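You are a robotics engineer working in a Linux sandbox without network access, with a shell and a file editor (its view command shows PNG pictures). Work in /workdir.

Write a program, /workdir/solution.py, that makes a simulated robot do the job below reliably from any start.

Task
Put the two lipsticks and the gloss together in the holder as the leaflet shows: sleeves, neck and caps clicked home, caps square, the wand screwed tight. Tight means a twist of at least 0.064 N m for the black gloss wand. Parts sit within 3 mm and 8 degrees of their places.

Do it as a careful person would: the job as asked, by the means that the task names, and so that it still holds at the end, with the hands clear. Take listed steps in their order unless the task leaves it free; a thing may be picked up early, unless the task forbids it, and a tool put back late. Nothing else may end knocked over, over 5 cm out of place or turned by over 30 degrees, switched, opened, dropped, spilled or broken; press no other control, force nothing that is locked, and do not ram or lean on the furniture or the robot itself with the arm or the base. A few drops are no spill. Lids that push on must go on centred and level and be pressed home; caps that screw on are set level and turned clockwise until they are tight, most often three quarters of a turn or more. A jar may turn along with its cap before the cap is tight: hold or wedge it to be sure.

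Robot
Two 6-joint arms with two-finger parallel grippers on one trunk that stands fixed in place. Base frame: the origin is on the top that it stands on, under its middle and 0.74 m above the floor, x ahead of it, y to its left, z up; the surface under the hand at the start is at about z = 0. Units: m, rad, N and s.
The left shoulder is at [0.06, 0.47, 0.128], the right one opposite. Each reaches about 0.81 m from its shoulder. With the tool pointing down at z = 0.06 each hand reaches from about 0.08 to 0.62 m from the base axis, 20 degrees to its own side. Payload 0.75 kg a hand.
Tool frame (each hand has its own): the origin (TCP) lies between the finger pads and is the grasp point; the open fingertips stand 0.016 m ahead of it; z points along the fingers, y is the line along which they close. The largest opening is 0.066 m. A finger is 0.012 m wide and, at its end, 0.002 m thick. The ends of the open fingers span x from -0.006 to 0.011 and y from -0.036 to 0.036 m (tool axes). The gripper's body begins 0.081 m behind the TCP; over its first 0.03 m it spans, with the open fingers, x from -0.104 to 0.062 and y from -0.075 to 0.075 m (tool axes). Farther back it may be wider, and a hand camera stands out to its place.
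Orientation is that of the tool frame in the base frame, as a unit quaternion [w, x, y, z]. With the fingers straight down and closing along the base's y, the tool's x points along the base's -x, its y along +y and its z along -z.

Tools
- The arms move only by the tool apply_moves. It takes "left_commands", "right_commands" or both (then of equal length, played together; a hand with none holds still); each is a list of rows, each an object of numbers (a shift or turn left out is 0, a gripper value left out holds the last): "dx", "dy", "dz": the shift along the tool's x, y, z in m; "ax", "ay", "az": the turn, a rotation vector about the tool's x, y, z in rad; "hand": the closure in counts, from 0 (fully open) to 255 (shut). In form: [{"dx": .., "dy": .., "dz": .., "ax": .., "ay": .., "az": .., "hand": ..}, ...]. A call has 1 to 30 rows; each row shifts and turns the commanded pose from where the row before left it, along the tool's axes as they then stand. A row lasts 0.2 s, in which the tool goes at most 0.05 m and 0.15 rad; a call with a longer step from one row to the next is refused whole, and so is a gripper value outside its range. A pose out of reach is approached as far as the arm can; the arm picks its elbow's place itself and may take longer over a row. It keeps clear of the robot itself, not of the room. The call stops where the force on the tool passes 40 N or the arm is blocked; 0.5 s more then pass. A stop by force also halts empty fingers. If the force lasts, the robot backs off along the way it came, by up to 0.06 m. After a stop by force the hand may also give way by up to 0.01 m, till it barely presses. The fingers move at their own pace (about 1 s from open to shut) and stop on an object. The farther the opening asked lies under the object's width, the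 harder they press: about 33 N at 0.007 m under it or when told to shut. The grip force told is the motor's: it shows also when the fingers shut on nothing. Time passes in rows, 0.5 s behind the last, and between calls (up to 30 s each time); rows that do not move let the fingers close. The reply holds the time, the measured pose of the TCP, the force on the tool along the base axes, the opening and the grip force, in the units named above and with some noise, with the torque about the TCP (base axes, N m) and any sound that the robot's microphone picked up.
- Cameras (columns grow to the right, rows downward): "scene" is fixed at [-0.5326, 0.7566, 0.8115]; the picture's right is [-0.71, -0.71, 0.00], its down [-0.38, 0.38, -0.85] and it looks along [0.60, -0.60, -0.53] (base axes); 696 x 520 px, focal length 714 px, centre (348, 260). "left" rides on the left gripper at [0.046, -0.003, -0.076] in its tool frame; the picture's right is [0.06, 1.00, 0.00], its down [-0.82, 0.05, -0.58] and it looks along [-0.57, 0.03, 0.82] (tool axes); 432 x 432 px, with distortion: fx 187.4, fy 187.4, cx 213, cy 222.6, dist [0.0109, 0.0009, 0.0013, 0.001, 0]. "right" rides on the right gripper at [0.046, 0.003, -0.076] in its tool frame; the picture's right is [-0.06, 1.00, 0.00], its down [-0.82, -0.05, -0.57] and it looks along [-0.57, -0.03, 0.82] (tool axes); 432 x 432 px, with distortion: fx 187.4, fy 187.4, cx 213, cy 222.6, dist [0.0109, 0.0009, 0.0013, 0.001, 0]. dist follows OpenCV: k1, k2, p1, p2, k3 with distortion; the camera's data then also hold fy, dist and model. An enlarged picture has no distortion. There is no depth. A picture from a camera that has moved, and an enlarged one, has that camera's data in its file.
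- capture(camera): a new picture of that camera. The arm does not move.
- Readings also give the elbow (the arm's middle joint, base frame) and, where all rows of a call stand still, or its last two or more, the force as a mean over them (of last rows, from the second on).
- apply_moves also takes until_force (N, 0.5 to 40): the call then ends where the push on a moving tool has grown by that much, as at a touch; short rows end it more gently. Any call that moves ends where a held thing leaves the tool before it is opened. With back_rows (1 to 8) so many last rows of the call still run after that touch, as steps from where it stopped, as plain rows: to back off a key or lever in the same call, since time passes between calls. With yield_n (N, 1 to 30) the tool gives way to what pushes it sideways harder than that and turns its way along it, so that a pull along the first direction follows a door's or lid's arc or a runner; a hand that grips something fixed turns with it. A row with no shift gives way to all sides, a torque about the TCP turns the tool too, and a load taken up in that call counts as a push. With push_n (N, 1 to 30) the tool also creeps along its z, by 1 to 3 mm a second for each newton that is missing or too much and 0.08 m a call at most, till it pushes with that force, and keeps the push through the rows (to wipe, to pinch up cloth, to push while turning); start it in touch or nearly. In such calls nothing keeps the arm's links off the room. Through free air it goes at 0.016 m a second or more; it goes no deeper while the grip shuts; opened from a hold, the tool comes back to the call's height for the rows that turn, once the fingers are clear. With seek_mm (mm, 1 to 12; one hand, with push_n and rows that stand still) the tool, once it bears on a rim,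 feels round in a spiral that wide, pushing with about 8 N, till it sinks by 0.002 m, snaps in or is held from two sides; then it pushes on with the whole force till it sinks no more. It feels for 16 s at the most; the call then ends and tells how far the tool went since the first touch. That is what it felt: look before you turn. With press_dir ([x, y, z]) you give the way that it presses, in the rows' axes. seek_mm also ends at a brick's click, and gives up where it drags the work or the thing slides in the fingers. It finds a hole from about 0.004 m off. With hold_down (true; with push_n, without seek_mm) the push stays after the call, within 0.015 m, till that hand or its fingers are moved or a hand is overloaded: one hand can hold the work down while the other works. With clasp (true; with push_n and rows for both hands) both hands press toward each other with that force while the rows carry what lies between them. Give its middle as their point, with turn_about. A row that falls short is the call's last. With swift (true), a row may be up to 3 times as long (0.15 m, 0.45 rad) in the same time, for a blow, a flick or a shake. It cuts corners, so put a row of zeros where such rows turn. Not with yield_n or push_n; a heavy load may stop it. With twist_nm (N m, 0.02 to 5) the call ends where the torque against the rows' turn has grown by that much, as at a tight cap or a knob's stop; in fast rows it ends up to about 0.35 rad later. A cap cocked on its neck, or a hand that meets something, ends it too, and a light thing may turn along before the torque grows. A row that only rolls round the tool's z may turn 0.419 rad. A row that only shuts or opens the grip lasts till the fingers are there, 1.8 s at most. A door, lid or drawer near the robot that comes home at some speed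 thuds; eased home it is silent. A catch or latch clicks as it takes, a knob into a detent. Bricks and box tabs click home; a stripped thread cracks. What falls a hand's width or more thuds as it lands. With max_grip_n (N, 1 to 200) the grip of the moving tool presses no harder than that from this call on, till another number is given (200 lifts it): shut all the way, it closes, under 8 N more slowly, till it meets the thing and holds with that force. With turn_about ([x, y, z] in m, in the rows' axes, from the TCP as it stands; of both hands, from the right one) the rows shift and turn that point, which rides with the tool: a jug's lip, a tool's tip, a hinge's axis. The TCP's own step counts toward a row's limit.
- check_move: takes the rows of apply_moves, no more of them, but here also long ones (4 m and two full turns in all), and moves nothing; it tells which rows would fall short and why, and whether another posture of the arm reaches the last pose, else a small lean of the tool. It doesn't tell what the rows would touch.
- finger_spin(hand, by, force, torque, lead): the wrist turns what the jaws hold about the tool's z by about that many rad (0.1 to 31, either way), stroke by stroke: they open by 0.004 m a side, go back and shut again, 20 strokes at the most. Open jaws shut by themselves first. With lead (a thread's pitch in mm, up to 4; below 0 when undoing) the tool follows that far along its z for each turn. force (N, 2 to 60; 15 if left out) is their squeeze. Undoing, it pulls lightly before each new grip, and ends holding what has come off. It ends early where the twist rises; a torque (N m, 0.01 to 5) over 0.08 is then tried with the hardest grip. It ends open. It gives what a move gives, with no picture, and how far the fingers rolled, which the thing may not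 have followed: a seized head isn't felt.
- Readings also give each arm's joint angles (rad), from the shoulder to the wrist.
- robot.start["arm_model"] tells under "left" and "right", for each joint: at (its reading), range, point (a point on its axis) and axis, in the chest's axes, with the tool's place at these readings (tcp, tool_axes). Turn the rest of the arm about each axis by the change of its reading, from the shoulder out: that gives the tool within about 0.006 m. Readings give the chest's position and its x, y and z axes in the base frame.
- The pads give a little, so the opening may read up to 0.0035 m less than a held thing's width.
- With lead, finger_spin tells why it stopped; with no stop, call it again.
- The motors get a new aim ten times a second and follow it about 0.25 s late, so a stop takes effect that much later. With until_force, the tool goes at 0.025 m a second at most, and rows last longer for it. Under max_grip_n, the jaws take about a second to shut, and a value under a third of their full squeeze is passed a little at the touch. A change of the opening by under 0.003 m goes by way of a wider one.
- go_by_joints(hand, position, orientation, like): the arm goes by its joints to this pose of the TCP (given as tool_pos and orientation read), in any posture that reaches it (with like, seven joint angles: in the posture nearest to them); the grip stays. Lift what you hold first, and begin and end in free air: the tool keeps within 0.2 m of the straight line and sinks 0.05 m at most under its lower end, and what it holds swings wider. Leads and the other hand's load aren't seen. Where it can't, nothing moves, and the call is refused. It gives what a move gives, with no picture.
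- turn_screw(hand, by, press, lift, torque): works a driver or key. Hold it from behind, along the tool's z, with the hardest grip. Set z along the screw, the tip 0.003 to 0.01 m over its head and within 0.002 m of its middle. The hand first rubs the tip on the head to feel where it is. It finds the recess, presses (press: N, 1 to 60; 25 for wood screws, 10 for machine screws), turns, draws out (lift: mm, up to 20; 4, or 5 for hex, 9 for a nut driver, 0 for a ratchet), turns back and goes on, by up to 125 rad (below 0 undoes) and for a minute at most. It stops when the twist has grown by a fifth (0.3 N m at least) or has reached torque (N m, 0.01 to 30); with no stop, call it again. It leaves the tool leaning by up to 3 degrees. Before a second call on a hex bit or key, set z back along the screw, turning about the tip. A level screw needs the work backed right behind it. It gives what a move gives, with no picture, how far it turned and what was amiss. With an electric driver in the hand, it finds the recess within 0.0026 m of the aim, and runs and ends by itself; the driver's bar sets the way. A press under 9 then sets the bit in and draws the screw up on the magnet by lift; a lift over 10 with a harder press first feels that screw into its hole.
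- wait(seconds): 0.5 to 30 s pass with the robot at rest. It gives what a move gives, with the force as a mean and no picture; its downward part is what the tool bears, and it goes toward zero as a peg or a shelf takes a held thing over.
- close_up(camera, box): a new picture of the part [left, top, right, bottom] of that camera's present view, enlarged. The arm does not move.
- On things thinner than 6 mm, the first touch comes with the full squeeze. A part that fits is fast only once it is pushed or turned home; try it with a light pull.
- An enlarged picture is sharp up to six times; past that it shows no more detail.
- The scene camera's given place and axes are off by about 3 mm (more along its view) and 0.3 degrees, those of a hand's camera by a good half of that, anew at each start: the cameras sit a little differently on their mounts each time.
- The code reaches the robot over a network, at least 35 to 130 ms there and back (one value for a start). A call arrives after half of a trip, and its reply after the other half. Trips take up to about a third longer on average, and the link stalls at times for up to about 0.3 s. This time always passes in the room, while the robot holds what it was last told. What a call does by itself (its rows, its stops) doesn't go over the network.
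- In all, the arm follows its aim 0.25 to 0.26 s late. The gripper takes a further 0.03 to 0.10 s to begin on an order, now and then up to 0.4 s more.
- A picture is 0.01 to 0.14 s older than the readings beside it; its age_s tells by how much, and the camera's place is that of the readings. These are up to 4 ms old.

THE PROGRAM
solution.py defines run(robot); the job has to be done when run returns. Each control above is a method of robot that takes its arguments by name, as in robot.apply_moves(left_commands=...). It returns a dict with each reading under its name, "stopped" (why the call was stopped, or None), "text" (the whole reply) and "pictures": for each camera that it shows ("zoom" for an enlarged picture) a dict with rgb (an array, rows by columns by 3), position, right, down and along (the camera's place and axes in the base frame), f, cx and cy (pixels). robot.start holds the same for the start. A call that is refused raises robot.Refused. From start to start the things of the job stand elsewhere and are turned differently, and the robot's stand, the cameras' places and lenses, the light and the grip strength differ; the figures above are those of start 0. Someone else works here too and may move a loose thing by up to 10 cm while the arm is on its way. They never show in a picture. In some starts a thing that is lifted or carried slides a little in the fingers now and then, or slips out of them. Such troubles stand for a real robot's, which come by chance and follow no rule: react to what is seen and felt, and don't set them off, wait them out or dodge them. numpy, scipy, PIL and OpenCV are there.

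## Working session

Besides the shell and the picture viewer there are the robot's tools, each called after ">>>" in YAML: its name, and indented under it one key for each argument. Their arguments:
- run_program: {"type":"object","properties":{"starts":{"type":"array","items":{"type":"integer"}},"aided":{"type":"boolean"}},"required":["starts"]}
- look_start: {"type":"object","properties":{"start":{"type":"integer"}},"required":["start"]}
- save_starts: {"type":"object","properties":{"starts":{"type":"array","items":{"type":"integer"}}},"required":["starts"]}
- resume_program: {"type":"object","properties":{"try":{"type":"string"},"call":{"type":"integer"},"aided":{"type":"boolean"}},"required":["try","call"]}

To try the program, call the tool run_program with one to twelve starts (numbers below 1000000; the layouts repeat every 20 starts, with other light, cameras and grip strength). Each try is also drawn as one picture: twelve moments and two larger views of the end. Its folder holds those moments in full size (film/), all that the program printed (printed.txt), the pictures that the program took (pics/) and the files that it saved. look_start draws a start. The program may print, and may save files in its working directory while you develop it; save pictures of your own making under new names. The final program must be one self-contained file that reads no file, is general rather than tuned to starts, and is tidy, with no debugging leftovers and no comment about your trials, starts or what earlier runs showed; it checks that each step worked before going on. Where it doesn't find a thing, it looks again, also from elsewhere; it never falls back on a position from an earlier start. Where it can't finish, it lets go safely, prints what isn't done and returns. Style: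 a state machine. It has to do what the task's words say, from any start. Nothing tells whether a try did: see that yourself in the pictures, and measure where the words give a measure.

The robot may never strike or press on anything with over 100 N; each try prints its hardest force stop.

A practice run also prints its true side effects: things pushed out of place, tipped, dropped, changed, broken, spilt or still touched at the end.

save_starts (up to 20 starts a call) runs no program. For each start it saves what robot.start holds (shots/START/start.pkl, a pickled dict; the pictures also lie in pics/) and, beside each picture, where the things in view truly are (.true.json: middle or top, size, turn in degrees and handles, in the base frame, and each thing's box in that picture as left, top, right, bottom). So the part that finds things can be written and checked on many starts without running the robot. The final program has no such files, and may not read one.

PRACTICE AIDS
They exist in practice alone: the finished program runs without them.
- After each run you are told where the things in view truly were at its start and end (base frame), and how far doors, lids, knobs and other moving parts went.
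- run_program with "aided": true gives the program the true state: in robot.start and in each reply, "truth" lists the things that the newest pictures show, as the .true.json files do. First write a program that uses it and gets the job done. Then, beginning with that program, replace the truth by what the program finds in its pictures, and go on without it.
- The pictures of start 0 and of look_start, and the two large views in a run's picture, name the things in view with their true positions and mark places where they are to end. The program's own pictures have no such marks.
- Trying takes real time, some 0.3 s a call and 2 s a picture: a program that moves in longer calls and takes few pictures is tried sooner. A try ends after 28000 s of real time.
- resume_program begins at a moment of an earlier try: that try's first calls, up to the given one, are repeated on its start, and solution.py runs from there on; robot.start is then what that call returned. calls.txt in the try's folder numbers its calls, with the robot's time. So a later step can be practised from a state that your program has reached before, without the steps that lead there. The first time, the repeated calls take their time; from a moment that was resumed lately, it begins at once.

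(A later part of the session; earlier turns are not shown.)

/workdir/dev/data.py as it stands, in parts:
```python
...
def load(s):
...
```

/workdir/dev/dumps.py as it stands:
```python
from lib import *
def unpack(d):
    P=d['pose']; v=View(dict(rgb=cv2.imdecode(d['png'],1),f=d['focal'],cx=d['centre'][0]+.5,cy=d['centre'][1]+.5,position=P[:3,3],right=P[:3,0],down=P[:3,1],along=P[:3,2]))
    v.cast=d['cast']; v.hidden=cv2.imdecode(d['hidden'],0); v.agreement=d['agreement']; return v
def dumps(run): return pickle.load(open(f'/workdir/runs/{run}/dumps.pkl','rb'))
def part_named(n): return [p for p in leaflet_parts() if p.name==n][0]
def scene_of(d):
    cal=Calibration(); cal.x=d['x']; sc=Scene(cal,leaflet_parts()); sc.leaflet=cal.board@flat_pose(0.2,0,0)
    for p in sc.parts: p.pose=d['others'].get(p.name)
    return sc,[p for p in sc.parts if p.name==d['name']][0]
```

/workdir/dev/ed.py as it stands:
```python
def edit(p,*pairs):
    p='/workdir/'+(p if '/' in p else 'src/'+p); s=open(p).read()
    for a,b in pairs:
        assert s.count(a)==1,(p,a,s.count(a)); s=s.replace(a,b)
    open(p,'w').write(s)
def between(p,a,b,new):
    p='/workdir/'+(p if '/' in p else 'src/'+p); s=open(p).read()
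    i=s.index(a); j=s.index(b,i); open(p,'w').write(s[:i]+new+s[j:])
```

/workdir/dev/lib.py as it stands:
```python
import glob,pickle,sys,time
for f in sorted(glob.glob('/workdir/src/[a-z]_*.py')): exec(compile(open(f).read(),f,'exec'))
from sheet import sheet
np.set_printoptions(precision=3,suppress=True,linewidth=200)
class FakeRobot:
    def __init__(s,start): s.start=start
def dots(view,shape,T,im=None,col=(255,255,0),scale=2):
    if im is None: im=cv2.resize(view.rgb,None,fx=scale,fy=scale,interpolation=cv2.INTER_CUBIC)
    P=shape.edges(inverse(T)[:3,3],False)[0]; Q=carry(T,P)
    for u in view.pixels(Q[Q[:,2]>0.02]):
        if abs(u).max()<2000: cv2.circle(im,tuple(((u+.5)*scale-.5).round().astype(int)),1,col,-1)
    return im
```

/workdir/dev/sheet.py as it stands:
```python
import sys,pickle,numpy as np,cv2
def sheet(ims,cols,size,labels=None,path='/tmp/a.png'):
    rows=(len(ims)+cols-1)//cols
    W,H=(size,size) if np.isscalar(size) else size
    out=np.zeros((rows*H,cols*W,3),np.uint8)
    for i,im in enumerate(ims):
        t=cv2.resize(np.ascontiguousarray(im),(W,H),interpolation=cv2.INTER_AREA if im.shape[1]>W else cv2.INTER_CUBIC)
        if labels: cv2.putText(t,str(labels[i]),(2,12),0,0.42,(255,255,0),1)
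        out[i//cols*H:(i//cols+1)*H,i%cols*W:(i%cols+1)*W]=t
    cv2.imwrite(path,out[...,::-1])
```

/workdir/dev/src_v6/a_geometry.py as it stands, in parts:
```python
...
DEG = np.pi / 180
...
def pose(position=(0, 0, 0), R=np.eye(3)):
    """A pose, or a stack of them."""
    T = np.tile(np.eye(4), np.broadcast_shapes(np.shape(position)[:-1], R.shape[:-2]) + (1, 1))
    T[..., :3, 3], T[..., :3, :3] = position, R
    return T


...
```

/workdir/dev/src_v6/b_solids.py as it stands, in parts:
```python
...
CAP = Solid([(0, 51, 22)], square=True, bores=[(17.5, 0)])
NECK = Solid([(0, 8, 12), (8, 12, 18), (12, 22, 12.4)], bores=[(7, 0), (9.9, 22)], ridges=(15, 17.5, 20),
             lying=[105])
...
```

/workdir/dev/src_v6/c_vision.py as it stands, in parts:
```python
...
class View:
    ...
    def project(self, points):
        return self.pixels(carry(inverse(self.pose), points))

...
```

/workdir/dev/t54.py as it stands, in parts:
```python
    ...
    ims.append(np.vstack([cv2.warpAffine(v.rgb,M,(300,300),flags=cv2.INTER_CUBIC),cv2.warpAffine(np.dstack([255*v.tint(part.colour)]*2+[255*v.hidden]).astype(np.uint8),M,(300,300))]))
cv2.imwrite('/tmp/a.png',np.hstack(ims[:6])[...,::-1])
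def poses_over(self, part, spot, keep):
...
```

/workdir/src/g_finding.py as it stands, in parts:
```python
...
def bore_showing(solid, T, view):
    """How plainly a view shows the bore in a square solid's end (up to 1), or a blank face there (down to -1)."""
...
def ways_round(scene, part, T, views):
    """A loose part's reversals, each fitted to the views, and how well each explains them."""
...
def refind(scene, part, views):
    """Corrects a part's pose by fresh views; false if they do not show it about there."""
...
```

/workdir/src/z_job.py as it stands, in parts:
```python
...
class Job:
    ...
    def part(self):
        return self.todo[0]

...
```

>>> run_program:
  starts: [568,569,570,571,573,577]
  aided: true

```text
start 568: the program ran to its end; ended at 1509 s after 1006 calls; force stops 0; side effects: none; picture: runs/053_start568/film.png
truly, at the start (base frame, m): garnet lipstick case middle [0.26, 0.247, 0.02], turned 140.0 degrees; garnet lipstick bullet middle [0.481, -0.023, 0.018], turned 65.0 degrees; petal lipstick case middle [0.399, 0.196, 0.02], turned -55.0 degrees; petal lipstick bullet middle [0.439, -0.297, 0.018], turned 9.0 degrees; coral gloss tube middle [0.272, 0.08, 0.041], turned 8.0 degrees; gold twist sleeve middle [0.219, 0.133, 0.024], turned 55.0 degrees; garnet lipstick cap middle [0.422, 0.056, 0.034], turned -90.0 degrees; silver twist sleeve middle [0.177, -0.028, 0.024], turned 155.0 degrees; petal lipstick cap middle [0.312, 0.179, 0.034], turned 136.0 degrees; white wiper neck middle [0.303, -0.242, 0.019], turned 173.0 degrees; black gloss wand middle [0.43, -0.225, 0.06], turned 90.0 degrees; steel lipstick holder middle [0.34, -0.01, 0.019], turned -90.0 degrees; green work board middle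 [0.35, -0.01, 0.035], turned -90.0 degrees; lip set leaflet middle [0.613, -0.032, 0.133], turned -91.0 degrees
truly, at the end (base frame, m): garnet lipstick case middle [0.34, 0.048, 0.03], turned 180.0 degrees; petal lipstick case middle [0.34, -0.01, 0.03], turned 0.0 degrees; coral gloss tube middle [0.34, -0.068, 0.051], turned 88.0 degrees; gold twist sleeve middle [0.34, 0.048, 0.048], turned -74.0 degrees; garnet lipstick cap middle [0.34, 0.048, 0.068], turned 0.0 degrees; silver twist sleeve middle [0.34, -0.01, 0.048], turned 167.0 degrees; petal lipstick cap middle [0.34, -0.01, 0.068], turned 0.0 degrees; black gloss wand middle [0.34, -0.068, 0.078], turned -35.0 degrees; white wash cloth middle [0.305, -0.442, 0.019]; lilac tray middle [0.44, -0.705, 0.018], turned -90.0 degrees; lip set leaflet middle [0.613, -0.032, 0.133], turned -91.0 degrees
Interrupted: emulated slip
Interrupted: emulated slip
Interrupted: emulated slip
Interrupted: emulated slip
Interrupted: emulated slip
The set is together.

start 569: the program ran to its end; ended at 859 s after 689 calls; force stops 0; side effects: none; picture: runs/053_start569/film.png
truly, at the start (base frame, m): garnet lipstick case middle [0.188, 0.07, 0.02], turned -36.0 degrees; garnet lipstick bullet middle [0.444, 0.023, 0.018], turned 106.0 degrees; petal lipstick case middle [0.383, -0.012, 0.02], turned -32.0 degrees; petal lipstick bullet middle [0.381, -0.084, 0.026], turned 132.0 degrees; coral gloss tube middle [0.365, -0.273, 0.041], turned 158.0 degrees; gold twist sleeve middle [0.416, 0.268, 0.024], turned 42.0 degrees; garnet lipstick cap middle [0.396, 0.107, 0.034], turned -46.0 degrees; silver twist sleeve middle [0.407, 0.048, 0.032], turned -87.0 degrees; petal lipstick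 cap middle [0.191, 0.121, 0.034], turned 122.0 degrees; white wiper neck middle [0.436, -0.017, 0.011], turned -164.0 degrees; black gloss wand middle [0.38, -0.225, 0.06], turned 90.0 degrees; steel lipstick holder middle [0.29, -0.01, 0.019], turned -90.0 degrees; green work board middle [0.3, -0.01, 0.035], turned -90.0 degrees; lip set leaflet middle [0.565, -0.01, 0.133], turned -90.0 degrees; white wash cloth middle [0.255, -0.442, 0.019]
truly, at the end (base frame, m): garnet lipstick case middle [0.289, 0.048, 0.03], turned 0.0 degrees; garnet lipstick bullet middle [0.444, 0.023, 0.018], turned 106.0 degrees; petal lipstick case middle [0.289, -0.01, 0.03], turned -90.0 degrees; petal lipstick bullet middle [0.381, -0.084, 0.026], turned 132.0 degrees; coral gloss tube middle [0.29, -0.068, 0.051], turned 90.0 degrees; gold twist sleeve middle [0.289, 0.048, 0.048], turned 41.0 degrees; garnet lipstick cap middle [0.396, 0.107, 0.034], turned -46.0 degrees; silver twist sleeve middle [0.407, 0.048, 0.032], turned -85.0 degrees; petal lipstick cap middle [0.191, 0.121, 0.034], turned 122.0 degrees; white wiper neck middle [0.436, -0.017, 0.011], turned -164.0 degrees; black gloss wand middle [0.38, -0.225, 0.06], turned 90.0 degrees; white wash cloth middle [0.255, -0.442, 0.019]; lilac tray middle [0.39, -0.705, 0.018], turned -90.0 degrees
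Interrupted: emulated slip
Interrupted: emulated slip
Interrupted: emulated slip
Not done: gold sleeve, silver sleeve, garnet bullet, petal bullet, garnet cap, petal cap, wiper neck, gloss wand.

start 570: the program ran to its end; ended at 1379 s after 755 calls; force stops 0; side effects: none; picture: runs/053_start570/film.png
truly, at the start (base frame, m): garnet lipstick case middle [0.472, 0.279, 0.012], turned -175.0 degrees; garnet lipstick bullet middle [0.482, -0.048, 0.018], turned 113.0 degrees; petal lipstick case middle [0.339, 0.302, 0.012], turned 52.0 degrees; petal lipstick bullet middle [0.192, -0.186, 0.018], turned -33.0 degrees; coral gloss tube middle [0.486, -0.253, 0.033], turned 106.0 degrees; gold twist sleeve middle [0.415, -0.038, 0.032], turned 28.0 degrees; garnet lipstick cap middle [0.261, -0.075, 0.034], turned 99.0 degrees; silver twist sleeve middle [0.482, 0.181, 0.024], turned 74.0 degrees; petal lipstick cap middle [0.214, 0.22, 0.026], turned -69.0 degrees; white wiper neck middle [0.491, -0.146, 0.011], turned -144.0 degrees; black gloss wand middle [0.43, -0.225, 0.06], turned 90.0 degrees; steel lipstick holder middle [0.34, -0.01, 0.019], turned -90.0 degrees; green work board middle [0.35, -0.01, 0.035], turned -90.0 degrees; lip set leaflet middle [0.615, -0.01, 0.133], turned -90.0 degrees; white wash cloth middle [0.305, -0.442, 0.019]
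truly, at the end (base frame, m): garnet lipstick case middle [0.34, 0.048, 0.03], turned -179.0 degrees; garnet lipstick bullet middle [0.482, -0.048, 0.018], turned 113.0 degrees; petal lipstick case middle [0.34, -0.01, 0.03], turned 90.0 degrees; petal lipstick bullet middle [0.192, -0.186, 0.018], turned -33.0 degrees; coral gloss tube middle [0.34, -0.068, 0.051], turned -180.0 degrees; gold twist sleeve middle [0.34, 0.048, 0.048], turned 8.0 degrees; garnet lipstick cap middle [0.261, -0.075, 0.034], turned 99.0 degrees; silver twist sleeve middle [0.478, 0.14, 0.008], turned 0.0 degrees; petal lipstick cap middle [0.214, 0.22, 0.026], turned -69.0 degrees; white wiper neck middle [0.491, -0.146, 0.011], turned -144.0 degrees; black gloss wand middle [0.43, -0.225, 0.06], turned 90.0 degrees; white wash cloth middle [0.305, -0.442, 0.019]
Interrupted: emulated slip
Interrupted: emulated slip
Not done: silver sleeve, garnet bullet, petal bullet, garnet cap, petal cap, wiper neck, gloss wand.

start 571: the program ran to its end; ended at 1237 s after 843 calls; force stops 0; side effects: none; picture: runs/053_start571/film.png
truly, at the start (base frame, m): garnet lipstick case middle [0.304, 0.147, 0.02], turned 122.0 degrees; garnet lipstick bullet middle [0.267, -0.002, 0.026], turned 125.0 degrees; petal lipstick case middle [0.13, -0.053, 0.012], turned 163.0 degrees; petal lipstick bullet middle [0.284, 0.036, 0.026], turned -163.0 degrees; coral gloss tube middle [0.499, -0.345, 0.033], turned -154.0 degrees; gold twist sleeve middle [0.468, 0.008, 0.032], turned 39.0 degrees; silver twist sleeve middle [0.337, 0.237, 0.024], turned -149.0 degrees; petal lipstick cap middle [0.299, 0.076, 0.034], turned -137.0 degrees; white wiper neck middle [0.217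, -0.126, 0.011], turned -152.0 degrees; black gloss wand middle [0.43, -0.275, 0.06], turned 90.0 degrees; steel lipstick holder middle [0.34, -0.06, 0.019], turned -90.0 degrees; green work board middle [0.35, -0.06, 0.035], turned -90.0 degrees; lip set leaflet middle [0.598, 0.043, 0.133], turned -91.0 degrees; white wash cloth middle [0.305, -0.492, 0.019]
truly, at the end (base frame, m): garnet lipstick case middle [0.34, -0.002, 0.03], turned 180.0 degrees; garnet lipstick bullet middle [0.34, -0.002, 0.07], turned 67.0 degrees; petal lipstick case middle [0.34, -0.06, 0.03], turned 90.0 degrees; petal lipstick bullet middle [0.34, -0.06, 0.07], turned 135.0 degrees; coral gloss tube middle [0.34, -0.118, 0.051], turned 180.0 degrees; gold twist sleeve middle [0.34, -0.002, 0.048], turned 74.0 degrees; garnet lipstick cap middle [0.34, -0.002, 0.068], turned -179.0 degrees; silver twist sleeve middle [0.34, -0.06, 0.048], turned -169.0 degrees; petal lipstick cap middle [0.34, -0.06, 0.068], turned 180.0 degrees; white wiper neck middle [0.249, -0.203, 0.016], turned 32.0 degrees; black gloss wand middle [0.43, -0.275, 0.06], turned 90.0 degrees; white wash cloth middle [0.305, -0.492, 0.019]; lilac tray middle [0.44, -0.755, 0.018], turned -90.0 degrees; lip set leaflet middle [0.598, 0.043, 0.133], turned -91.0 degrees; white tray middle [0.125, -0.712, 0.018], turned -90.0 degrees
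Interrupted: emulated slip
Not done: wiper neck, gloss wand.

start 573: the program ran to its end; ended at 779 s after 536 calls; force stops 5, the hardest at 45 N; side effects: none; picture: runs/053_start573/film.png
truly, at the start (base frame, m): garnet lipstick case middle [0.207, -0.025, 0.02], turned -39.0 degrees; garnet lipstick bullet middle [0.138, -0.038, 0.018], turned -73.0 degrees; petal lipstick case middle [0.436, 0.011, 0.012], turned -66.0 degrees; petal lipstick bullet middle [0.223, 0.075, 0.026], turned -167.0 degrees; coral gloss tube middle [0.276, -0.199, 0.041], turned -79.0 degrees; gold twist sleeve middle [0.161, -0.084, 0.024], turned -179.0 degrees; garnet lipstick cap middle [0.247, 0.329, 0.026], turned -146.0 degrees; silver twist sleeve middle [0.378, -0.036, 0.032], turned -55.0 degrees; petal lipstick cap middle [0.15, 0.141, 0.026], turned 120.0 degrees; white wiper neck middle [0.183, 0.085, 0.019], turned -53.0 degrees; black gloss wand middle [0.38, -0.225, 0.06], turned 90.0 degrees; steel lipstick holder middle [0.29, -0.01, 0.019], turned -90.0 degrees; green work board middle [0.3, -0.01, 0.035], turned -90.0 degrees; lip set leaflet middle [0.565, -0.01, 0.133], turned -90.0 degrees; white wash cloth middle [0.255, -0.442, 0.019]
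truly, at the end (base frame, m): garnet lipstick case middle [0.29, 0.047, 0.03], turned 0.0 degrees; petal lipstick case middle [0.29, -0.011, 0.03], turned 0.0 degrees; petal lipstick bullet middle [0.291, -0.01, 0.07], turned -104.0 degrees; coral gloss tube middle [0.24, 0.089, 0.041], turned -19.0 degrees; garnet lipstick cap middle [0.29, 0.047, 0.068], turned -90.0 degrees; silver twist sleeve middle [0.29, -0.011, 0.048], turned -101.0 degrees; petal lipstick cap middle [0.29, -0.011, 0.068], turned -180.0 degrees; white wiper neck middle [0.24, 0.089, 0.075], turned 49.0 degrees; black gloss wand middle [0.38, -0.225, 0.06], turned 90.0 degrees; steel lipstick holder middle [0.29, -0.01, 0.019], turned -90.0 degrees; green work board middle [0.3, -0.01, 0.035], turned -90.0 degrees; white wash cloth middle [0.255, -0.442, 0.019]; lilac tray middle [0.39, -0.705, 0.018], turned -90.0 degrees; lip set leaflet middle [0.565, -0.01, 0.133], turned -90.0 degrees
Interrupted: emulated slip
Interrupted: emulated slip
Interrupted: stopped in row 5 (left hand): the force on the tool passed its limit at 40 N (the readings are from after the stop); the commanded pose is now the measured one
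Interrupted: stopped in row 6 (left hand): the force on the tool passed its limit at 40 N (the readings are from after the stop); the commanded pose is now the measured one
Interrupted: stopped in row 6 (left hand): the force on the tool passed its limit at 40 N (the readings are from after the stop); the commanded pose is now the measured one
Interrupted: stopped in row 5 (left hand): the force on the tool passed its limit at 40 N (the readings are from after the stop); the commanded pose is now the measured one
Interrupted: stopped in row 9 (left hand): the force on the tool passed its limit at 45 N (the readings are from after the stop); the commanded pose is now the measured one
Not done: wiper neck, gloss wand.

start 577: the program ran to its end; ended at 1180 s after 830 calls; force stops 0; side effects: none; picture: runs/053_start577/film.png
truly, at the start (base frame, m): garnet lipstick case middle [0.154, 0.286, 0.012], turned -157.0 degrees; garnet lipstick bullet middle [0.406, -0.077, 0.026], turned -121.0 degrees; petal lipstick case middle [0.187, 0.073, 0.02], turned 154.0 degrees; petal lipstick bullet middle [0.376, -0.074, 0.026], turned 178.0 degrees; coral gloss tube middle [0.143, -0.012, 0.033], turned 81.0 degrees; gold twist sleeve middle [0.461, 0.235, 0.024], turned -44.0 degrees; garnet lipstick cap middle [0.253, 0.209, 0.034], turned 49.0 degrees; silver twist sleeve middle [0.403, 0.297, 0.024], turned 51.0 degrees; petal lipstick cap middle [0.197, 0.001, 0.034], turned -96.0 degrees; white wiper neck middle [0.373, 0.038, 0.019], turned -33.0 degrees; black gloss wand middle [0.38, -0.225, 0.06], turned 90.0 degrees; steel lipstick holder middle [0.29, -0.01, 0.019], turned -90.0 degrees; green work board middle [0.3, -0.01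, 0.035], turned -90.0 degrees; lip set leaflet middle [0.555, -0.049, 0.133], turned -92.0 degrees; white wash cloth middle [0.255, -0.442, 0.019]
truly, at the end (base frame, m): garnet lipstick case middle [0.29, 0.048, 0.03], turned -90.0 degrees; garnet lipstick bullet middle [0.29, 0.048, 0.07], turned -145.0 degrees; petal lipstick case middle [0.29, -0.01, 0.03], turned -180.0 degrees; petal lipstick bullet middle [0.29, -0.01, 0.07], turned 121.0 degrees; coral gloss tube middle [0.29, -0.068, 0.051], turned -2.0 degrees; gold twist sleeve middle [0.29, 0.048, 0.048], turned -37.0 degrees; garnet lipstick cap middle [0.29, 0.048, 0.068], turned 91.0 degrees; silver twist sleeve middle [0.29, -0.01, 0.048], turned -134.0 degrees; petal lipstick cap middle [0.29, -0.01, 0.068], turned 180.0 degrees; white wiper neck middle [0.29, -0.068, 0.087], turned 172.0 degrees; black gloss wand middle [0.29, -0.068, 0.078], turned 90.0 degrees; white wash cloth middle [0.255, -0.442, 0.019]; lip set leaflet middle [0.555, -0.049, 0.133], turned -92.0 degrees
Interrupted: emulated slip
Interrupted: emulated slip
Interrupted: emulated slip
Interrupted: emulated slip
The set is together.
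```

```bash
cd /workdir; F='^ {6,}(travel|move|settle|level|out|stroke|press)|margin [0-9]+  $|leaflet'; awk '/choose gold sleeve/{f=1} f' runs/053_start569/trace.txt | grep -v -E "$F" | cut -c1-190 | head -64
```

```text
[309 t465] choose gold sleeve
     pick left c0.0 pad [412.2 267.2  42.3] hd -30 tilt 0 roll 0 op 28 cpu 1
[309 t465] approach gold sleeve
     refind True score 0.55 shift [ 1.2 -1.  -0.9] [413.4 266.2  24.4] tilt 0 | true tilt 0 err [ 1.4 -0.7  0.4] agree [ 20   0 100]
     this way by 46
[316 t480] grasp gold sleeve
     width 14.8
[323 t488] bring gold sleeve
     DROP False gold sleeve [400.4 203.1 125.2]
   #325 apply_moves stopped: None heard: thud
[326 t492] recover gold sleeve
[329 t496] survey gold sleeve
     gloss wand [ 378.1 -226.1   60.1] tilt 0 | true tilt 0 err [0.1 0.1 0.1] margin 0  socket
[375 t552] choose gold sleeve
     pick left c0.5 pad [424.3 188.8  14.7] hd -38 tilt 25 roll -5 op 28 cpu 1
[375 t552] approach gold sleeve
     refind True score 0.50 shift [ 1.7 -0.1  1.9] [433.6 182.5  14.6] tilt 79 | true tilt 100 err [ 2.3 -0.5  2.6] <<< agree [  0   0 100]
     this way by 23
[382 t598] grasp gold sleeve
     width 14.6
[386 t603] bring gold sleeve
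     to left c5.1 pad [216.6 218.4  41.8] hd 30 tilt -54 roll -0 op 24 | hold d[-0.2  0.1  0.9] r[-0.   1.2 -0. ]
     held [214.4 220.5  48.5] tilt 2 | true tilt 179 err [ 2.3 -2.6  1.5] <<<
[390 t608] set_down gold sleeve
[396 t615] choose gold sleeve
     pick left c0.0 pad [216.2 218.2  49. ] hd -66 tilt 0 roll -0 op 28 cpu 1
[396 t615] approach gold sleeve
     refind True score 0.43 shift [-1.   1.6 -0.1] [215.2 219.8  31.9] tilt 0 | true tilt 180 err [-0.  -0.4 -0.1] agree [ 40   0 100]
     this way by 41
[401 t622] grasp gold sleeve
     width 14.6
[406 t628] bring gold sleeve
     to left c0.2 pad [288.8  46.8  65.1] hd -170 tilt -0 roll 0 op 24 | hold d[-1.  -0.1 -0.1] r[ 0.2 -0.2  0. ]
     held [285.7  47.5  79.3] tilt 0 | true tilt 179 err [-0.2  0.1 -0.7]
[410 t634] insert gold sleeve
[416 t639] press gold sleeve
[422 t644] check gold sleeve
     refind True score 0.43 shift [-0.4  0.3 -0. ] [286.6  46.7  48. ] tilt 0 | true tilt 180 err [-0.2  0.3 -0. ] agree [  0  79 100] [81 86  0]
[428 t647] choose gold sleeve
     pick left c0.0 pad [286.7  46.7  65. ] hd -93 tilt 0 roll -0 op 28 cpu 1
[428 t647] approach gold sleeve
     refind True score 0.47 shift [ 0.1 -0.   0. ] [286.7  46.6  48. ] tilt 0 | true tilt 180 err [-0.2  0.2  0. ] agree [ 0 93 91]
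[433 t653] grasp gold sleeve
     width 14.5
[438 t659] insert gold sleeve
[441 t661] press gold sleeve
[447 t666] check gold sleeve
     refind True score 0.52 shift [-0.8  0.2 -0. ] [286.3  46.6  48. ] tilt 0 | true tilt 180 err [ 0.4  0.2 -0. ] agree [ 0 99 83] [82 87  0]
[453 t669] choose gold sleeve
     pick left c0.0 pad [286.2  46.6  65. ] hd -97 tilt 0 roll 0 op 28 cpu 1
[453 t669] approach gold sleeve
     refind True score 0.46 shift [0.  0.1 0. ] [286.3  46.7  48. ] tilt 0 | true tilt 180 err [ 0.4  0.3 -0. ] agree [ 0 99 90]
[456 t671] grasp gold sleeve
     width 14.4
[460 t676] insert gold sleeve
[463 t678] press gold sleeve
[469 t683] check gold sleeve
     refind True score 0.52 shift [-0.7 -0.  -0.1] [286.4  46.4  47.9] tilt 0 | true tilt 180 err [ 0.5 -0.1 -0.1] agree [ 0 96 92] [82 85  0]
[475 t686] choose gold sleeve
     pick left c0.0 pad [286.3  46.4  64.9] hd -92 tilt 0 roll 0 op 28 cpu 1
[475 t686] approach gold sleeve
     refind True score 0.46 shift [0.  0.1 0.3] [286.4  46.5  48.2] tilt 0 | true tilt 180 err [0.5 0.  0.2] agree [ 0 94 91]
[478 t689] grasp gold sleeve
     width 14.5
```

```bash
cd /workdir/dev; cat > t56.py <<'E'
# raw crops of dumps: run:call,call ...
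from dumps import *
ims=[]
for a in sys.argv[1:]:
    run,cs=a.split(':'); run=run.replace('/','_start'); D=dumps(run)
    for c in map(int,cs.split(',')):
        d=[d for d in D if d['call']>=c][0]; v=unpack(d['views'][0]); u=v.project(d['truth']['centre']); k=260/(v.focal*0.07/np.linalg.norm(v.pose[:3,3]-d['truth']['centre']))
        M=np.array([[k,0,150-k*u[0]],[0,k,150-k*u[1]]]); im=cv2.warpAffine(v.rgb,M,(300,300),flags=cv2.INTER_CUBIC)
        cv2.putText(im,f"{run[-3:]} {d['call']} {d['name']} t{d['truth']['tilt']}",(2,12),0,0.45,(255,255,0),1); ims.append(im)
while len(ims)%4: ims.append(0*ims[0])
cv2.imwrite('/tmp/a.png',np.vstack([np.hstack(ims[k:k+4]) for k in range(0,len(ims),4)])[...,::-1])
E
python3 t56.py 053/569:310,376,397,429 052/572:193,198,203,224; grep -h -E "sleeve.*true tilt (90|8[0-9]|9[0-9]|10[0-9]) .*margin" ../runs/0[45]*/trace.txt | cut -c1-120 | head -20
```

```text
     silver sleeve [ 143.7 -124.     8.5] tilt 90 | true tilt 90 err [-0.2 -0.1  0.5] margin 52  
     silver sleeve [153.4 -59.8   8.2] tilt 90 | true tilt 90 err [-0.5 -0.4  0.2] margin 12 rival 
     silver sleeve [ 143.5 -124.5    8.3] tilt 90 | true tilt 90 err [-0.2 -0.2  0.3] margin 56  
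     silver sleeve [153.  -59.    8.3] tilt 90 | true tilt 90 err [-0.8 -0.5  0.3] margin 15 rival 
     gold sleeve [255.5  42.7  16.6] tilt 90 | true tilt 90 err [-0.3  0.4  0.6] margin 3 rival 
     silver sleeve [125.9  60.3   8.9] tilt 90 | true tilt 90 err [0.  1.2 0.9] margin 27 rival 
     gold sleeve [431.9 182.6  12.7] tilt 80 | true tilt 100 err [ 0.6 -0.4  0.7] margin 38  
     silver sleeve [473.5 139.1   7.9] tilt 90 | true tilt 90 err [ 0.3 -0.4 -0.1] margin 17 rival 
     silver sleeve [473.2 139.1   8.4] tilt 90 | true tilt 90 err [-0.  -0.4  0.4] margin 14 rival 
     silver sleeve [473.2 138.7   8.5] tilt 90 | true tilt 90 err [-0.1 -0.8  0.5] margin 18 rival 
     silver sleeve [473.4 139.    8.3] tilt 90 | true tilt 90 err [ 0.1 -0.5  0.3] margin 19 rival 
     silver sleeve [473.3 139.    8.4] tilt 90 | true tilt 90 err [-0.  -0.6  0.4] margin 17 rival 
     silver sleeve [473.5 139.4   8.2] tilt 90 | true tilt 90 err [ 0.2 -0.2  0.2] margin 10 rival 
     silver sleeve [473.6 139.5   8. ] tilt 90 | true tilt 90 err [ 0.2 -0.2 -0. ] margin 13 rival 
     silver sleeve [473.5 139.4   8.1] tilt 90 | true tilt 90 err [ 0.2 -0.3  0.1] margin 16 rival 
     silver sleeve [473.4 139.3   8.3] tilt 90 | true tilt 90 err [ 0.  -0.3  0.3] margin 19 rival 
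     silver sleeve [473.4 139.2   8.3] tilt 90 | true tilt 90 err [ 0.1 -0.5  0.3] margin 21 rival 
     silver sleeve [435.3 281.    9.1] tilt 90 | true tilt 90 err [-0.3 -0.7  1.1] margin 15 rival 
```

View /tmp/a.png

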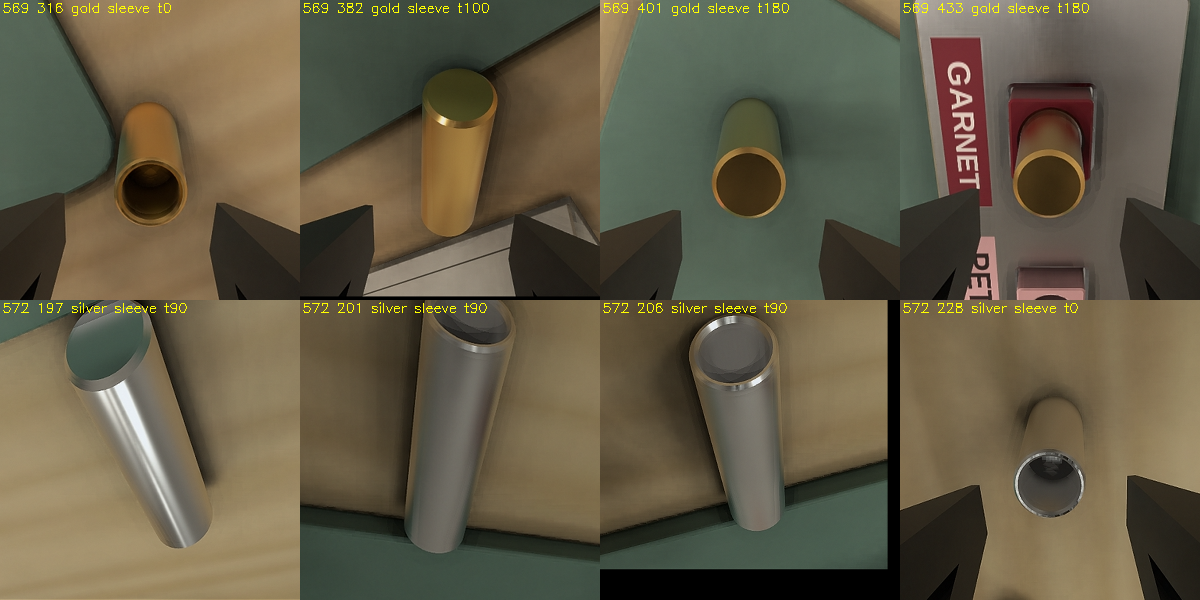

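```bash
cd /workdir; F='^ {6,}(travel|move|settle|level|out|stroke|press)|margin [0-9]+  $|leaflet'; awk '/choose wiper neck/{f=1} f' runs/053_start573/trace.txt | grep -v -E 'margin [0-9]+  $|leaflet|^ {6,}(travel|move|settle)' | cut -c1-170 | head -60
```

```text
[383 t537] choose wiper neck
[383 t537] inspect wiper neck
     refind True score 0.50 shift [ 1.   0.4 -0.4] [186.   86.8  18.9] tilt 0 | true tilt 0 err [ 1.1 -0.1 -0.1] agree [0 0 0]
     [185.   86.5  19.5] tilt 0 | true tilt 0 err [ 0.1 -0.4  0.5] margin 50
[386 t543] choose wiper neck
     pick right c0.2 pad [185.   86.5  27. ] hd 156 tilt -0 roll -0 op 24 cpu 0
[386 t543] approach wiper neck
     refind True score 0.50 shift [ 0.8  0.9 -0.6] [185.9  87.4  18.9] tilt 0 | true tilt 0 err [ 0.9  0.5 -0.1] agree [ 0  0 60]
     this way by 1
[391 t555] grasp wiper neck
     width 11.1
[398 t563] bring wiper neck
     DROP False wiper neck [224.   61.2 114.8]
   #400 apply_moves stopped: None heard: thud
[401 t568] recover wiper neck
[404 t573] survey wiper neck
     gloss wand [ 382.4 -222.8   60. ] tilt 0 | true tilt 0 err [-0. -0.  0.] margin 0  socket
[450 t634] choose wiper neck
     pick left c0.0 pad [239.3  92.6  28.6] hd -62 tilt 10 roll 0 op 24 cpu 0
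[450 t634] approach wiper neck
     refind True score 0.40 shift [ 0.2  0.4 -2. ] [239.5  93.   19. ] tilt 0 | true tilt 180 err [0.6 0.  0. ] agree [ 0 45 70]
     this way by 1
[454 t652] grasp wiper neck
     width 10.2
[458 t658] bring wiper neck
     to left c0.5 pad [293.2 -66.6  93.6] hd -40 tilt 8 roll 0 op 20 | hold d[-0.2  0.  -0.8] r[ 0.  -1.9 -0. ]
     held [290.8 -67.3 108.4] tilt 2 | true tilt 178 err [-0.3  0.6  1.4]
[462 t662] insert wiper neck
         level 6.0 [ 0.9 -0.2  7.9] [10.7, -25.3, 4.5]
         level 1.5 [ 0.4 -0.2  5.5] [8.1, -15.9, 1.1]
         level -3.0 [ 0.7 -0.8  3.8] [10.4, -25.0, 4.6]
[466 t667] press wiper neck
         press [-0.1  0.7 -0.3] [9.7, -22.9, 4.4]
         press [-1.4  3.  -1.3] [-5.9, 15.4, -5.7]
[468 t668] lift_off wiper neck
         out 4.5 [-0.4  0.2  6.1] [-9.8, 22.2, -5.6]
         out 9.0 [-0.2  0.6  7.4] [-10.2, 24.5, -6.6]
         out 13.5 [-0.5  0.5 11.6] [-10.5, 23.6, -6.6]
         out 18.0 [-0.1  0.1 15.8] [-10.7, 24.2, -7.3]
         out 22.5 [-0.1  0.4 21.6] [-10.7, 24.4, -6.9]
[474 t674] bring wiper neck
     to left c0.7 pad [292.7 -66.3  92.4] hd -50 tilt 6 roll -0 op 20 | hold d[-1.5 -0.  -1. ] r[-0.1 -2.7  0. ]
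     held [293.7 -66.4 111.5] tilt 3 | true tilt 179 err [ 0.6 -0.5  1.5]
[478 t675] insert wiper neck
         level 6.0 [ 0.5 -1.7 10.8] [11.1, -25.9, 5.5]
         level 1.5 [ 0.4 -1.5 10.7] [11.6, -25.0, 7.0]
   #484 apply_moves stopped: stopped in row 3 (left hand): the force on the tool changed by as much as was asked; the commanded pose now lies on the row's line, as far al
     seek -1 9 s [10.1 -5.1  9.9] ["left joints allow a turn about the tool's z of: [3.316, -2.618]"]
[484 t690] lift_off wiper neck
         out 4.5 [ 0.   0.1 -0.9] [-10.6, 22.7, -3.5]
         out 9.0 [-0.8  1.2  3.6] [-0.9, 3.5, -7.3]
         out 13.5 [-1.1  1.1  6.3] [-8.9, 19.3, -5.7]
   #490 apply_moves stopped: stopped in row 2 (left hand): the force on the tool changed by as much as was asked; the commanded pose now lies on the row's line, as far al
     seek +1 14 s [10.5 -3.6 61.2] ["left joints allow a turn about the tool's z of: [3.316, -2.618]"]
[490 t707] bring wiper neck
     to left c4.4 pad [152.2 -38.   16.4] hd -75 tilt 4 roll -0 op 20 | hold d[-1.2 -0.1  0.1] r[-0.1 -1.7  0. ]
     held [153.4 -49.2  67.5] tilt 7 | true tilt 176 err [ 1.3 -1.1  0.5]
[494 t710] set_down wiper neck
   #495 apply_moves stopped: stopped in row 5 (left hand): the force on the tool passed its limit at 40 N (the readings are from after the stop); the commanded pose is no
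[495 t713] recover wiper neck
```

```bash
cd /workdir; F='^ {6,}(travel|move|settle|level|out|stroke|press)|margin [0-9]+  $|leaflet'; awk '/choose wiper neck/{f=1} f' runs/053_start571/trace.txt | grep -v -E "$F" | cut -c1-170 | head -48
```

```text
[357 t467] choose wiper neck
[357 t467] inspect wiper neck
     refind True score 0.46 shift [ 0.8 -1.  -1.5] [ 215.9 -127.9    9.7] tilt 0 | true tilt 0 err [ 0.3 -0.9 -1.3] agree [30  0  0]
     [ 215.3 -127.1   11.3] tilt 0 | true tilt 0 err [-0.3 -0.1  0.3] margin 19
[360 t473] choose wiper neck
     pick right c0.0 pad [ 215.3 -127.1   18.8] hd 70 tilt -0 roll -0 op 24 cpu 0
[360 t473] approach wiper neck
     refind True score 0.50 shift [ 1.6 -0.8 -0.3] [ 216.9 -127.9   11. ] tilt 0 | true tilt 0 err [ 1.2 -0.9 -0. ] agree [ 40   0 100]
     this way by -1
[365 t480] grasp wiper neck
     width 0.0
[372 t488] withdraw wiper neck
[375 t491] choose wiper neck
     pick right c0.1 pad [ 216.8 -127.9   18.5] hd -11 tilt 0 roll -0 op 24 cpu 0
[375 t491] approach wiper neck
     refind False score -0.21 shift [ 0.  -0.8  0.3] [ 216.9 -128.7   11.3] tilt 0 | true tilt 105 err [92.2 -3.6  3.3] <<< agree [ 0  0 96]
[378 t496] survey wiper neck
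     gloss wand [ 427.1 -278.2   60.1] tilt 0 | true tilt 0 err [-0.  -0.1  0.1] margin 0  socket
[424 t554] choose wiper neck
     pick right c0.8 pad [ 124.  -125.7    9.5] hd 5 tilt -40 roll -4 op 30 cpu 0
[424 t554] approach wiper neck
     refind True score 0.45 shift [-1.7  0.7 -0.3] [ 123.3 -125.     9. ] tilt 105 | true tilt 105 err [-1.3  0.1  1. ] agree [  0   0 100]
     this way by 21
[432 t585] grasp wiper neck
     width 15.8
[436 t591] bring wiper neck
     DROP False wiper neck [ 167.7 -141.2  102.3]
   #438 apply_moves stopped: None heard: thud
[439 t596] recover wiper neck
[442 t601] survey wiper neck
     gloss wand [ 426.8 -277.9   60.9] tilt 0 | true tilt 0 err [-0.4  0.3  0.9] margin 0  socket
[519 t694] choose wiper neck
[519 t694] survey wiper neck
     wiper neck [ 246.7 -204.    17.1] tilt 105 | true tilt 105 err [-0.1  0.4  1.1] margin 10 rival 
     gloss wand [ 427.1 -278.1   60.1] tilt 0 | true tilt 0 err [-0.   0.   0.1] margin 0  socket
[563 t770] choose wiper neck
[563 t770] inspect wiper neck
     refind True score 0.41 shift [ 0.2 -0.3  0.1] [ 246.9 -204.3   17.2] tilt 105 | true tilt 105 err [0.1 0.  1.2] agree [84  0  0]
     [ 246.8 -204.    17.1] tilt 105 | true tilt 105 err [-0.1  0.3  1.1] margin 51
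[569 t797] choose wiper neck
[569 t797] survey wiper neck
     wiper neck [ 246.7 -204.    17.1] tilt 105 | true tilt 105 err [-0.1  0.4  1.1] margin 8 rival 
     gloss wand [ 427.1 -278.1   60. ] tilt 0 | true tilt 0 err [0. 0. 0.] margin 0  socket
[613 t857] choose wiper neck
[613 t857] inspect wiper neck
     refind True score 0.40 shift [ 0.8 -0.5 -0.8] [ 247.4 -204.5   16.3] tilt 105 | true tilt 105 err [ 0.6 -0.2  0.3] agree [23  0  0]
     [ 246.7 -204.    17.2] tilt 105 | true tilt 105 err [-0.1  0.3  1.2] margin 23
[617 t877] choose wiper neck
```

```bash
cd /workdir; awk '/^\[360 t473\] approach/{f=1} /^\[378/{f=0} f' runs/053_start571/trace.txt | cut -c1-170; cat dev/t43.py; cd dev; python3 - <<'E'
from lib import *
C=pickle.load(open('../runs/053_start571/calls.pkl','rb'))['calls']
for i in range(363,378):
    n,kw,r=C[i]; t=[t for t in r.get('truth') or [] if 'neck' in t['name']]
    print(i+1,n,{k:(len(v) if 'commands' in k else v) for k,v in kw.items()},r.get('time_s'),r.get('right_tool_pos'),r.get('right_width'),r.get('right_grip_force'),r.get('heard'),[(x['centre'],x['tilt']) for x in t])
E
```

```text
[360 t473] approach wiper neck
        travel 2 [ 5.4 26.1 69.3] [ 35.6 -10.1  20.3]
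        travel 12 [-0.8 -0.3  1.4] [-0.1 -0.  -0.2]
     refind True score 0.50 shift [ 1.6 -0.8 -0.3] [ 216.9 -127.9   11. ] tilt 0 | true tilt 0 err [ 1.2 -0.9 -0. ] agree [ 40   0 100]
     this way by -1
[365 t480] grasp wiper neck
        settle 1 [-0.3  1.2 -0.3] [ 0.2  0.2 -0. ]
        settle 1 [-0.5 -1.   0.2] [-0.4  0.2 -0. ]
        move 5 [ 0.8  2.  -0.3] [ 0.2 -0.3  0.5]
        settle 1 [ 1.   1.4 -0.3] [ 0.2 -0.1 -0.1]
        settle 1 [0.4 0.6 1.2] [ 0.3 -0.1 -0. ]
        settle 1 [ 0.1 -1.  -0.9] [-0.1  0.2 -0. ]
     width 0.0
[372 t488] withdraw wiper neck
        move 4 [ 0.6 -0.4  0.6] [-0.1 -0.2  0. ]
[375 t491] choose wiper neck
     pick right c0.1 pad [ 216.8 -127.9   18.5] hd -11 tilt 0 roll -0 op 24 cpu 0
[375 t491] approach wiper neck
        travel 19 [ 0.5  0.5 -4. ] [-0.1  0.1 -0.3]
     refind False score -0.21 shift [ 0.  -0.8  0.3] [ 216.9 -128.7   11.3] tilt 0 | true tilt 105 err [92.2 -3.6  3.3] <<< agree [ 0  0 96]
from lib import *
run,a,b=sys.argv[1],int(sys.argv[2]),int(sys.argv[3])
r=glob.glob(f"/workdir/runs/{run[:3]}_start{run[4:]}")[0]
C=pickle.load(open(r+'/calls.pkl','rb')); SN=pickle.load(open(r+'/snaps.pkl','rb'))
np.set_printoptions(precision=2,suppress=True,linewidth=250)
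q0=None
for k in range(a-1,b):
    n,kw,rep=C['calls'][k]
    if n!='apply_moves': print(k+1,n); continue
    side='left' if 'left_commands' in kw else 'right'; rows=kw[side+'_commands']
    tot={key:sum(x.get(key,0) for x in rows) for key in ('dx','dy','dz','az')}
    what='hand %d'%rows[0]['hand'] if 'hand' in rows[0] else 'd %s az %.0f'%(np.array([tot['dx'],tot['dy'],tot['dz']])/MM,tot['az']/DEG)
    T={t['name']:t for t in rep.get('truth') or []}; w,nk=T.get('black gloss wand'),T.get('white wiper neck')
    q=np.array(rep[side+'_joint angles'])[[0,1,3,4,5,6]]/DEG
    if q0 is None: q0=q
    print(k+1,what.ljust(32),np.array(rep[side+'_tool_pos'])*1000,'dq',(q-q0).round(1),'F',rep[side+'_ft_force'],'w%.1f'%(rep[side+'_width']*1e3),w and (w['centre'],w['tilt'],w['yaw']),nk and (nk['centre'][2],nk['yaw']),rep.get('heard') or '')
364 close_up {'camera': 'right', 'box': [0, 0, 432, 432]} None None None None None [([0.217, -0.126, 0.011], 0)]
365 close_up {'camera': 'right', 'box': [155, 107, 275, 227]} None None None None None [([0.217, -0.126, 0.011], 0)]
366 apply_moves {'right_commands': 1} 481.4 [0.2157, -0.1181, 0.0544] 0.0245 0.0 None [([0.212, -0.126, 0.011], 0)]
367 apply_moves {'right_commands': 1} 482.2 [0.2155, -0.1201, 0.0548] 0.0245 0.0 None [([0.125, -0.125, 0.009], 106)]
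368 apply_moves {'right_commands': 5} 483.8 [0.2165, -0.1173, 0.0298] 0.0245 0.1 None [([0.126, -0.125, 0.008], 105)]
369 apply_moves {'right_commands': 1} 484.6 [0.2168, -0.118, 0.0298] 0.0245 0.0 None [([0.126, -0.125, 0.008], 105)]
370 apply_moves {'right_commands': 1} 485.5 [0.2162, -0.1188, 0.0313] 0.0245 0.0 None [([0.126, -0.125, 0.008], 105)]
371 apply_moves {'right_commands': 1} 486.3 [0.216, -0.1203, 0.0292] 0.0245 0.1 None [([0.126, -0.125, 0.008], 105)]
372 apply_moves {'right_commands': 1, 'max_grip_n': 200} 487.5 [0.2158, -0.121, 0.0287] 0.0 21.9 None [([0.126, -0.125, 0.008], 105)]
373 apply_moves {'right_commands': 1} 488.3 [0.2161, -0.1212, 0.0288] 0.0 21.8 None [([0.126, -0.125, 0.008], 105)]
374 apply_moves {'right_commands': 1, 'max_grip_n': 200} 489.6 [0.2166, -0.1212, 0.0288] 0.024 0.0 None [([0.126, -0.125, 0.008], 105)]
375 apply_moves {'right_commands': 4} 491.0 [0.2165, -0.1196, 0.0553] 0.024 0.1 None [([0.126, -0.125, 0.008], 105)]
376 apply_moves {'right_commands': 19} 496.1 [0.2188, -0.1225, 0.0507] 0.024 0.0 None [([0.126, -0.125, 0.008], 105)]
377 close_up {'camera': 'right', 'box': [0, 0, 432, 432]} None None None None None [([0.126, -0.125, 0.008], 105)]
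378 close_up {'camera': 'right', 'box': [155, 112, 275, 232]} None None None None None [([0.126, -0.125, 0.008], 105)]
```

```bash
cd /workdir/dev; grep -E "wiper neck .*margin" ../runs/053_start573/trace.txt | cut -c1-150 | head -5; sed -i 's/k=260\/(v.focal\*0.07/k=260\/(v.focal*float(os.environ.get("W",0.07))/; s/^from dumps import \*/from dumps import *\nimport os/' t56.py; W=0.035 python3 t56.py 053/573:384,387,451,459 053/571:358,361 052/578:312,318
```

```text
     wiper neck [185.   86.5  19.2] tilt 0 | true tilt 0 err [ 0.3 -0.2  0.2] margin 13 rival 
     wiper neck [185.   86.4  19.3] tilt 0 | true tilt 0 err [ 0.3 -0.2  0.3] margin 12 rival 
     wiper neck [239.3  92.6  21.1] tilt 0 | true tilt 180 err [ 0.4 -0.4  2.1] margin 18  
```

View /tmp/a.png

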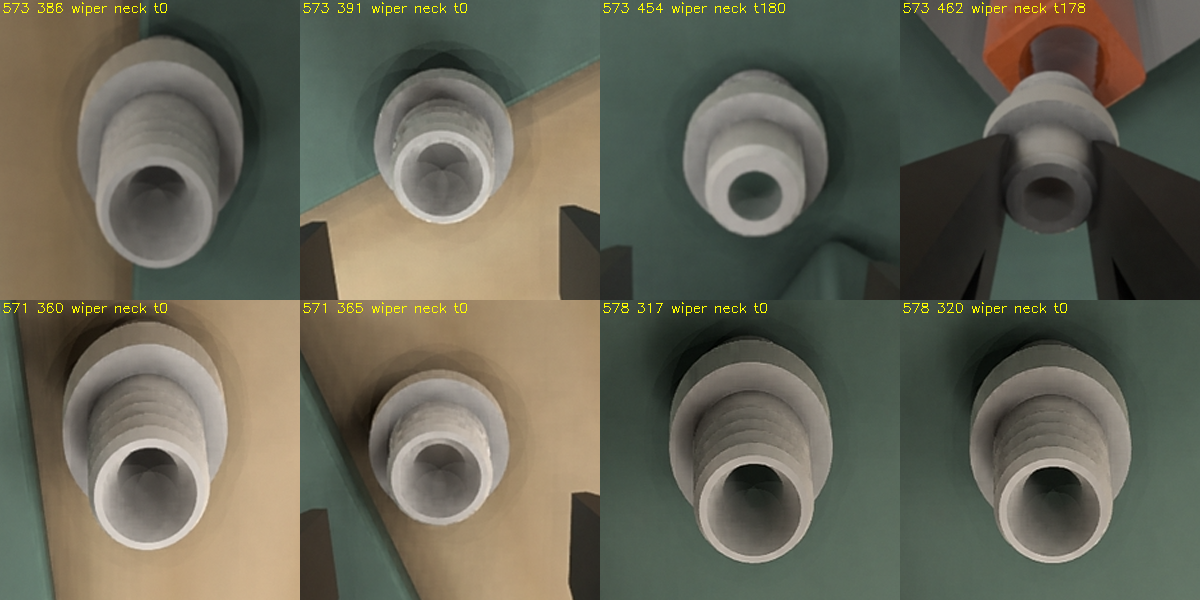

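```bash
cd /workdir/dev; python3 - <<'E'
from ed import *
edit('b_solids.py',('bores=[(7, 0), (9.9, 22)]','bores=[(6.5, 0), (9.9, 22)]'))
E
cat > t57.py <<'E'
from dumps import *
import multiprocessing as mp
np.set_printoptions(precision=2)
name=sys.argv[1]
def work(r):
    rows=[]
    for d in dumps(r.split('/')[-1]):
        if d['kind']!='refind' or name not in d['name'] or d['socket'] is not None or not d['truth'] or not d['truth']['fresh']: continue
        v=unpack(d['views'][0]); sc,part=scene_of(d); part.pose=d['pose']
        if not refind(sc,part,[v]): continue
        o,s=ways_round(sc,part,part.pose,[v]); tl=np.arccos(np.clip(o[:,2,2],-1,1))/DEG
        same=o[:,:3,2]@part.pose[:3,2]>0.7
        b=np.array([bore_showing(part.solid,x,v) for x in o])
        rows.append(f"{r[8:11]} {r[-3:]} {d['call']} {d['state'][:3]} {d['name'][:6]} true {d['truth']['tilt']} bel {tl[same][0]:.0f} lik {s[same].max()-s[~same].max():.0f} bore {b[same].max():.2f} {b[~same][0]:.2f}")
    return rows
if __name__=='__main__':
    cv2.setNumThreads(1)
    rs=[r for p in sys.argv[2:] for r in sorted(glob.glob(f'../runs/{p}*')) if glob.glob(r+'/dumps.pkl')]
    with mp.Pool(2) as P: rows=sum(P.map(work,rs,1),[])
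    open('/tmp/t57.txt','w').write('\n'.join(rows)+'\n')
E
python3 t57.py neck 049 051 052 053; grep -v "true 10[0-9]" /tmp/t57.txt | cut -d' ' -f2,4,6- | paste - - | column -t -s$'\t'; grep "true 10[0-9]" /tmp/t57.txt | cut -d' ' -f2,4,10- | shuf -n 16 | paste - - - -
```

```text
476 app 105 lik 45 bore 0.82 -0.00	495 app 105 lik 52 bore 0.83 -0.00	475 app 105 lik 43 bore 0.79 -0.00	571 ins 105 lik 41 bore -0.00 -0.81
571 ins 105 lik 47 bore -0.00 -0.80	495 app 105 lik 47 bore 0.82 -0.00	495 app 105 lik 51 bore 0.84 -0.00	495 app 105 lik 52 bore 0.85 -0.00
495 app 105 lik 58 bore 0.85 -0.00	556 app 105 lik 54 bore 0.85 -0.00	495 app 105 lik 21 bore -0.00 -0.58	475 app 105 lik 53 bore 0.82 -0.00
495 app 105 lik 44 bore 0.82 -0.00	466 ins 105 lik 17 bore -1.00 -0.00	476 app 105 lik 55 bore 0.83 -0.00	556 app 105 lik 34 bore -0.00 -0.53bash: column: command not found
```

```bash
grep -v "true 10[0-9]" /tmp/t57.txt | cut -d' ' -f2,4,7,9,11,13- | paste - - - -; grep "true 10[0-9]" /tmp/t57.txt | awk '$13-$14<0.3' | cut -d' ' -f2,3,4,7,9,11,13- | paste - - - -
```

```text
466 app true bel lik bore -0.00 0.98	477 app true bel lik bore -0.00 0.94	477 app true bel lik bore -0.00 0.48	483 app true bel lik bore -0.00 0.91
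540 app true bel lik bore -0.00 1.00	541 app true bel lik bore -0.00 1.00	544 app true bel lik bore -0.00 1.00	545 app true bel lik bore -0.00 1.00
555 app true bel lik bore -0.00 1.00	556 app true bel lik bore -0.00 1.00	562 app true bel lik bore 0.00 1.00	567 app true bel lik bore -0.00 0.89
572 app true bel lik bore -0.00 0.92	574 ins true bel lik bore -0.00 0.87	574 ins true bel lik bore -0.00 1.00	574 app true bel lik bore -0.00 1.00
578 ins true bel lik bore 0.01 -0.00	578 ins true bel lik bore -0.00 -0.26	578 ins true bel lik bore -0.00 -0.09	578 app true bel lik bore 0.00 1.00
579 app true bel lik bore 0.00 1.00	568 app true bel lik bore -0.00 1.00	571 ins true bel lik bore -0.00 -0.39	571 app true bel lik bore -0.00 1.00
573 ins true bel lik bore -0.00 -0.48	573 app true bel lik bore -0.00 1.00	573 app true bel lik bore -0.00 1.00	577 app true bel lik bore -0.00 0.75
466 343 ins true bel lik bore -1.00 -0.00	571 432 app true bel lik bore -0.00 -0.12		
```

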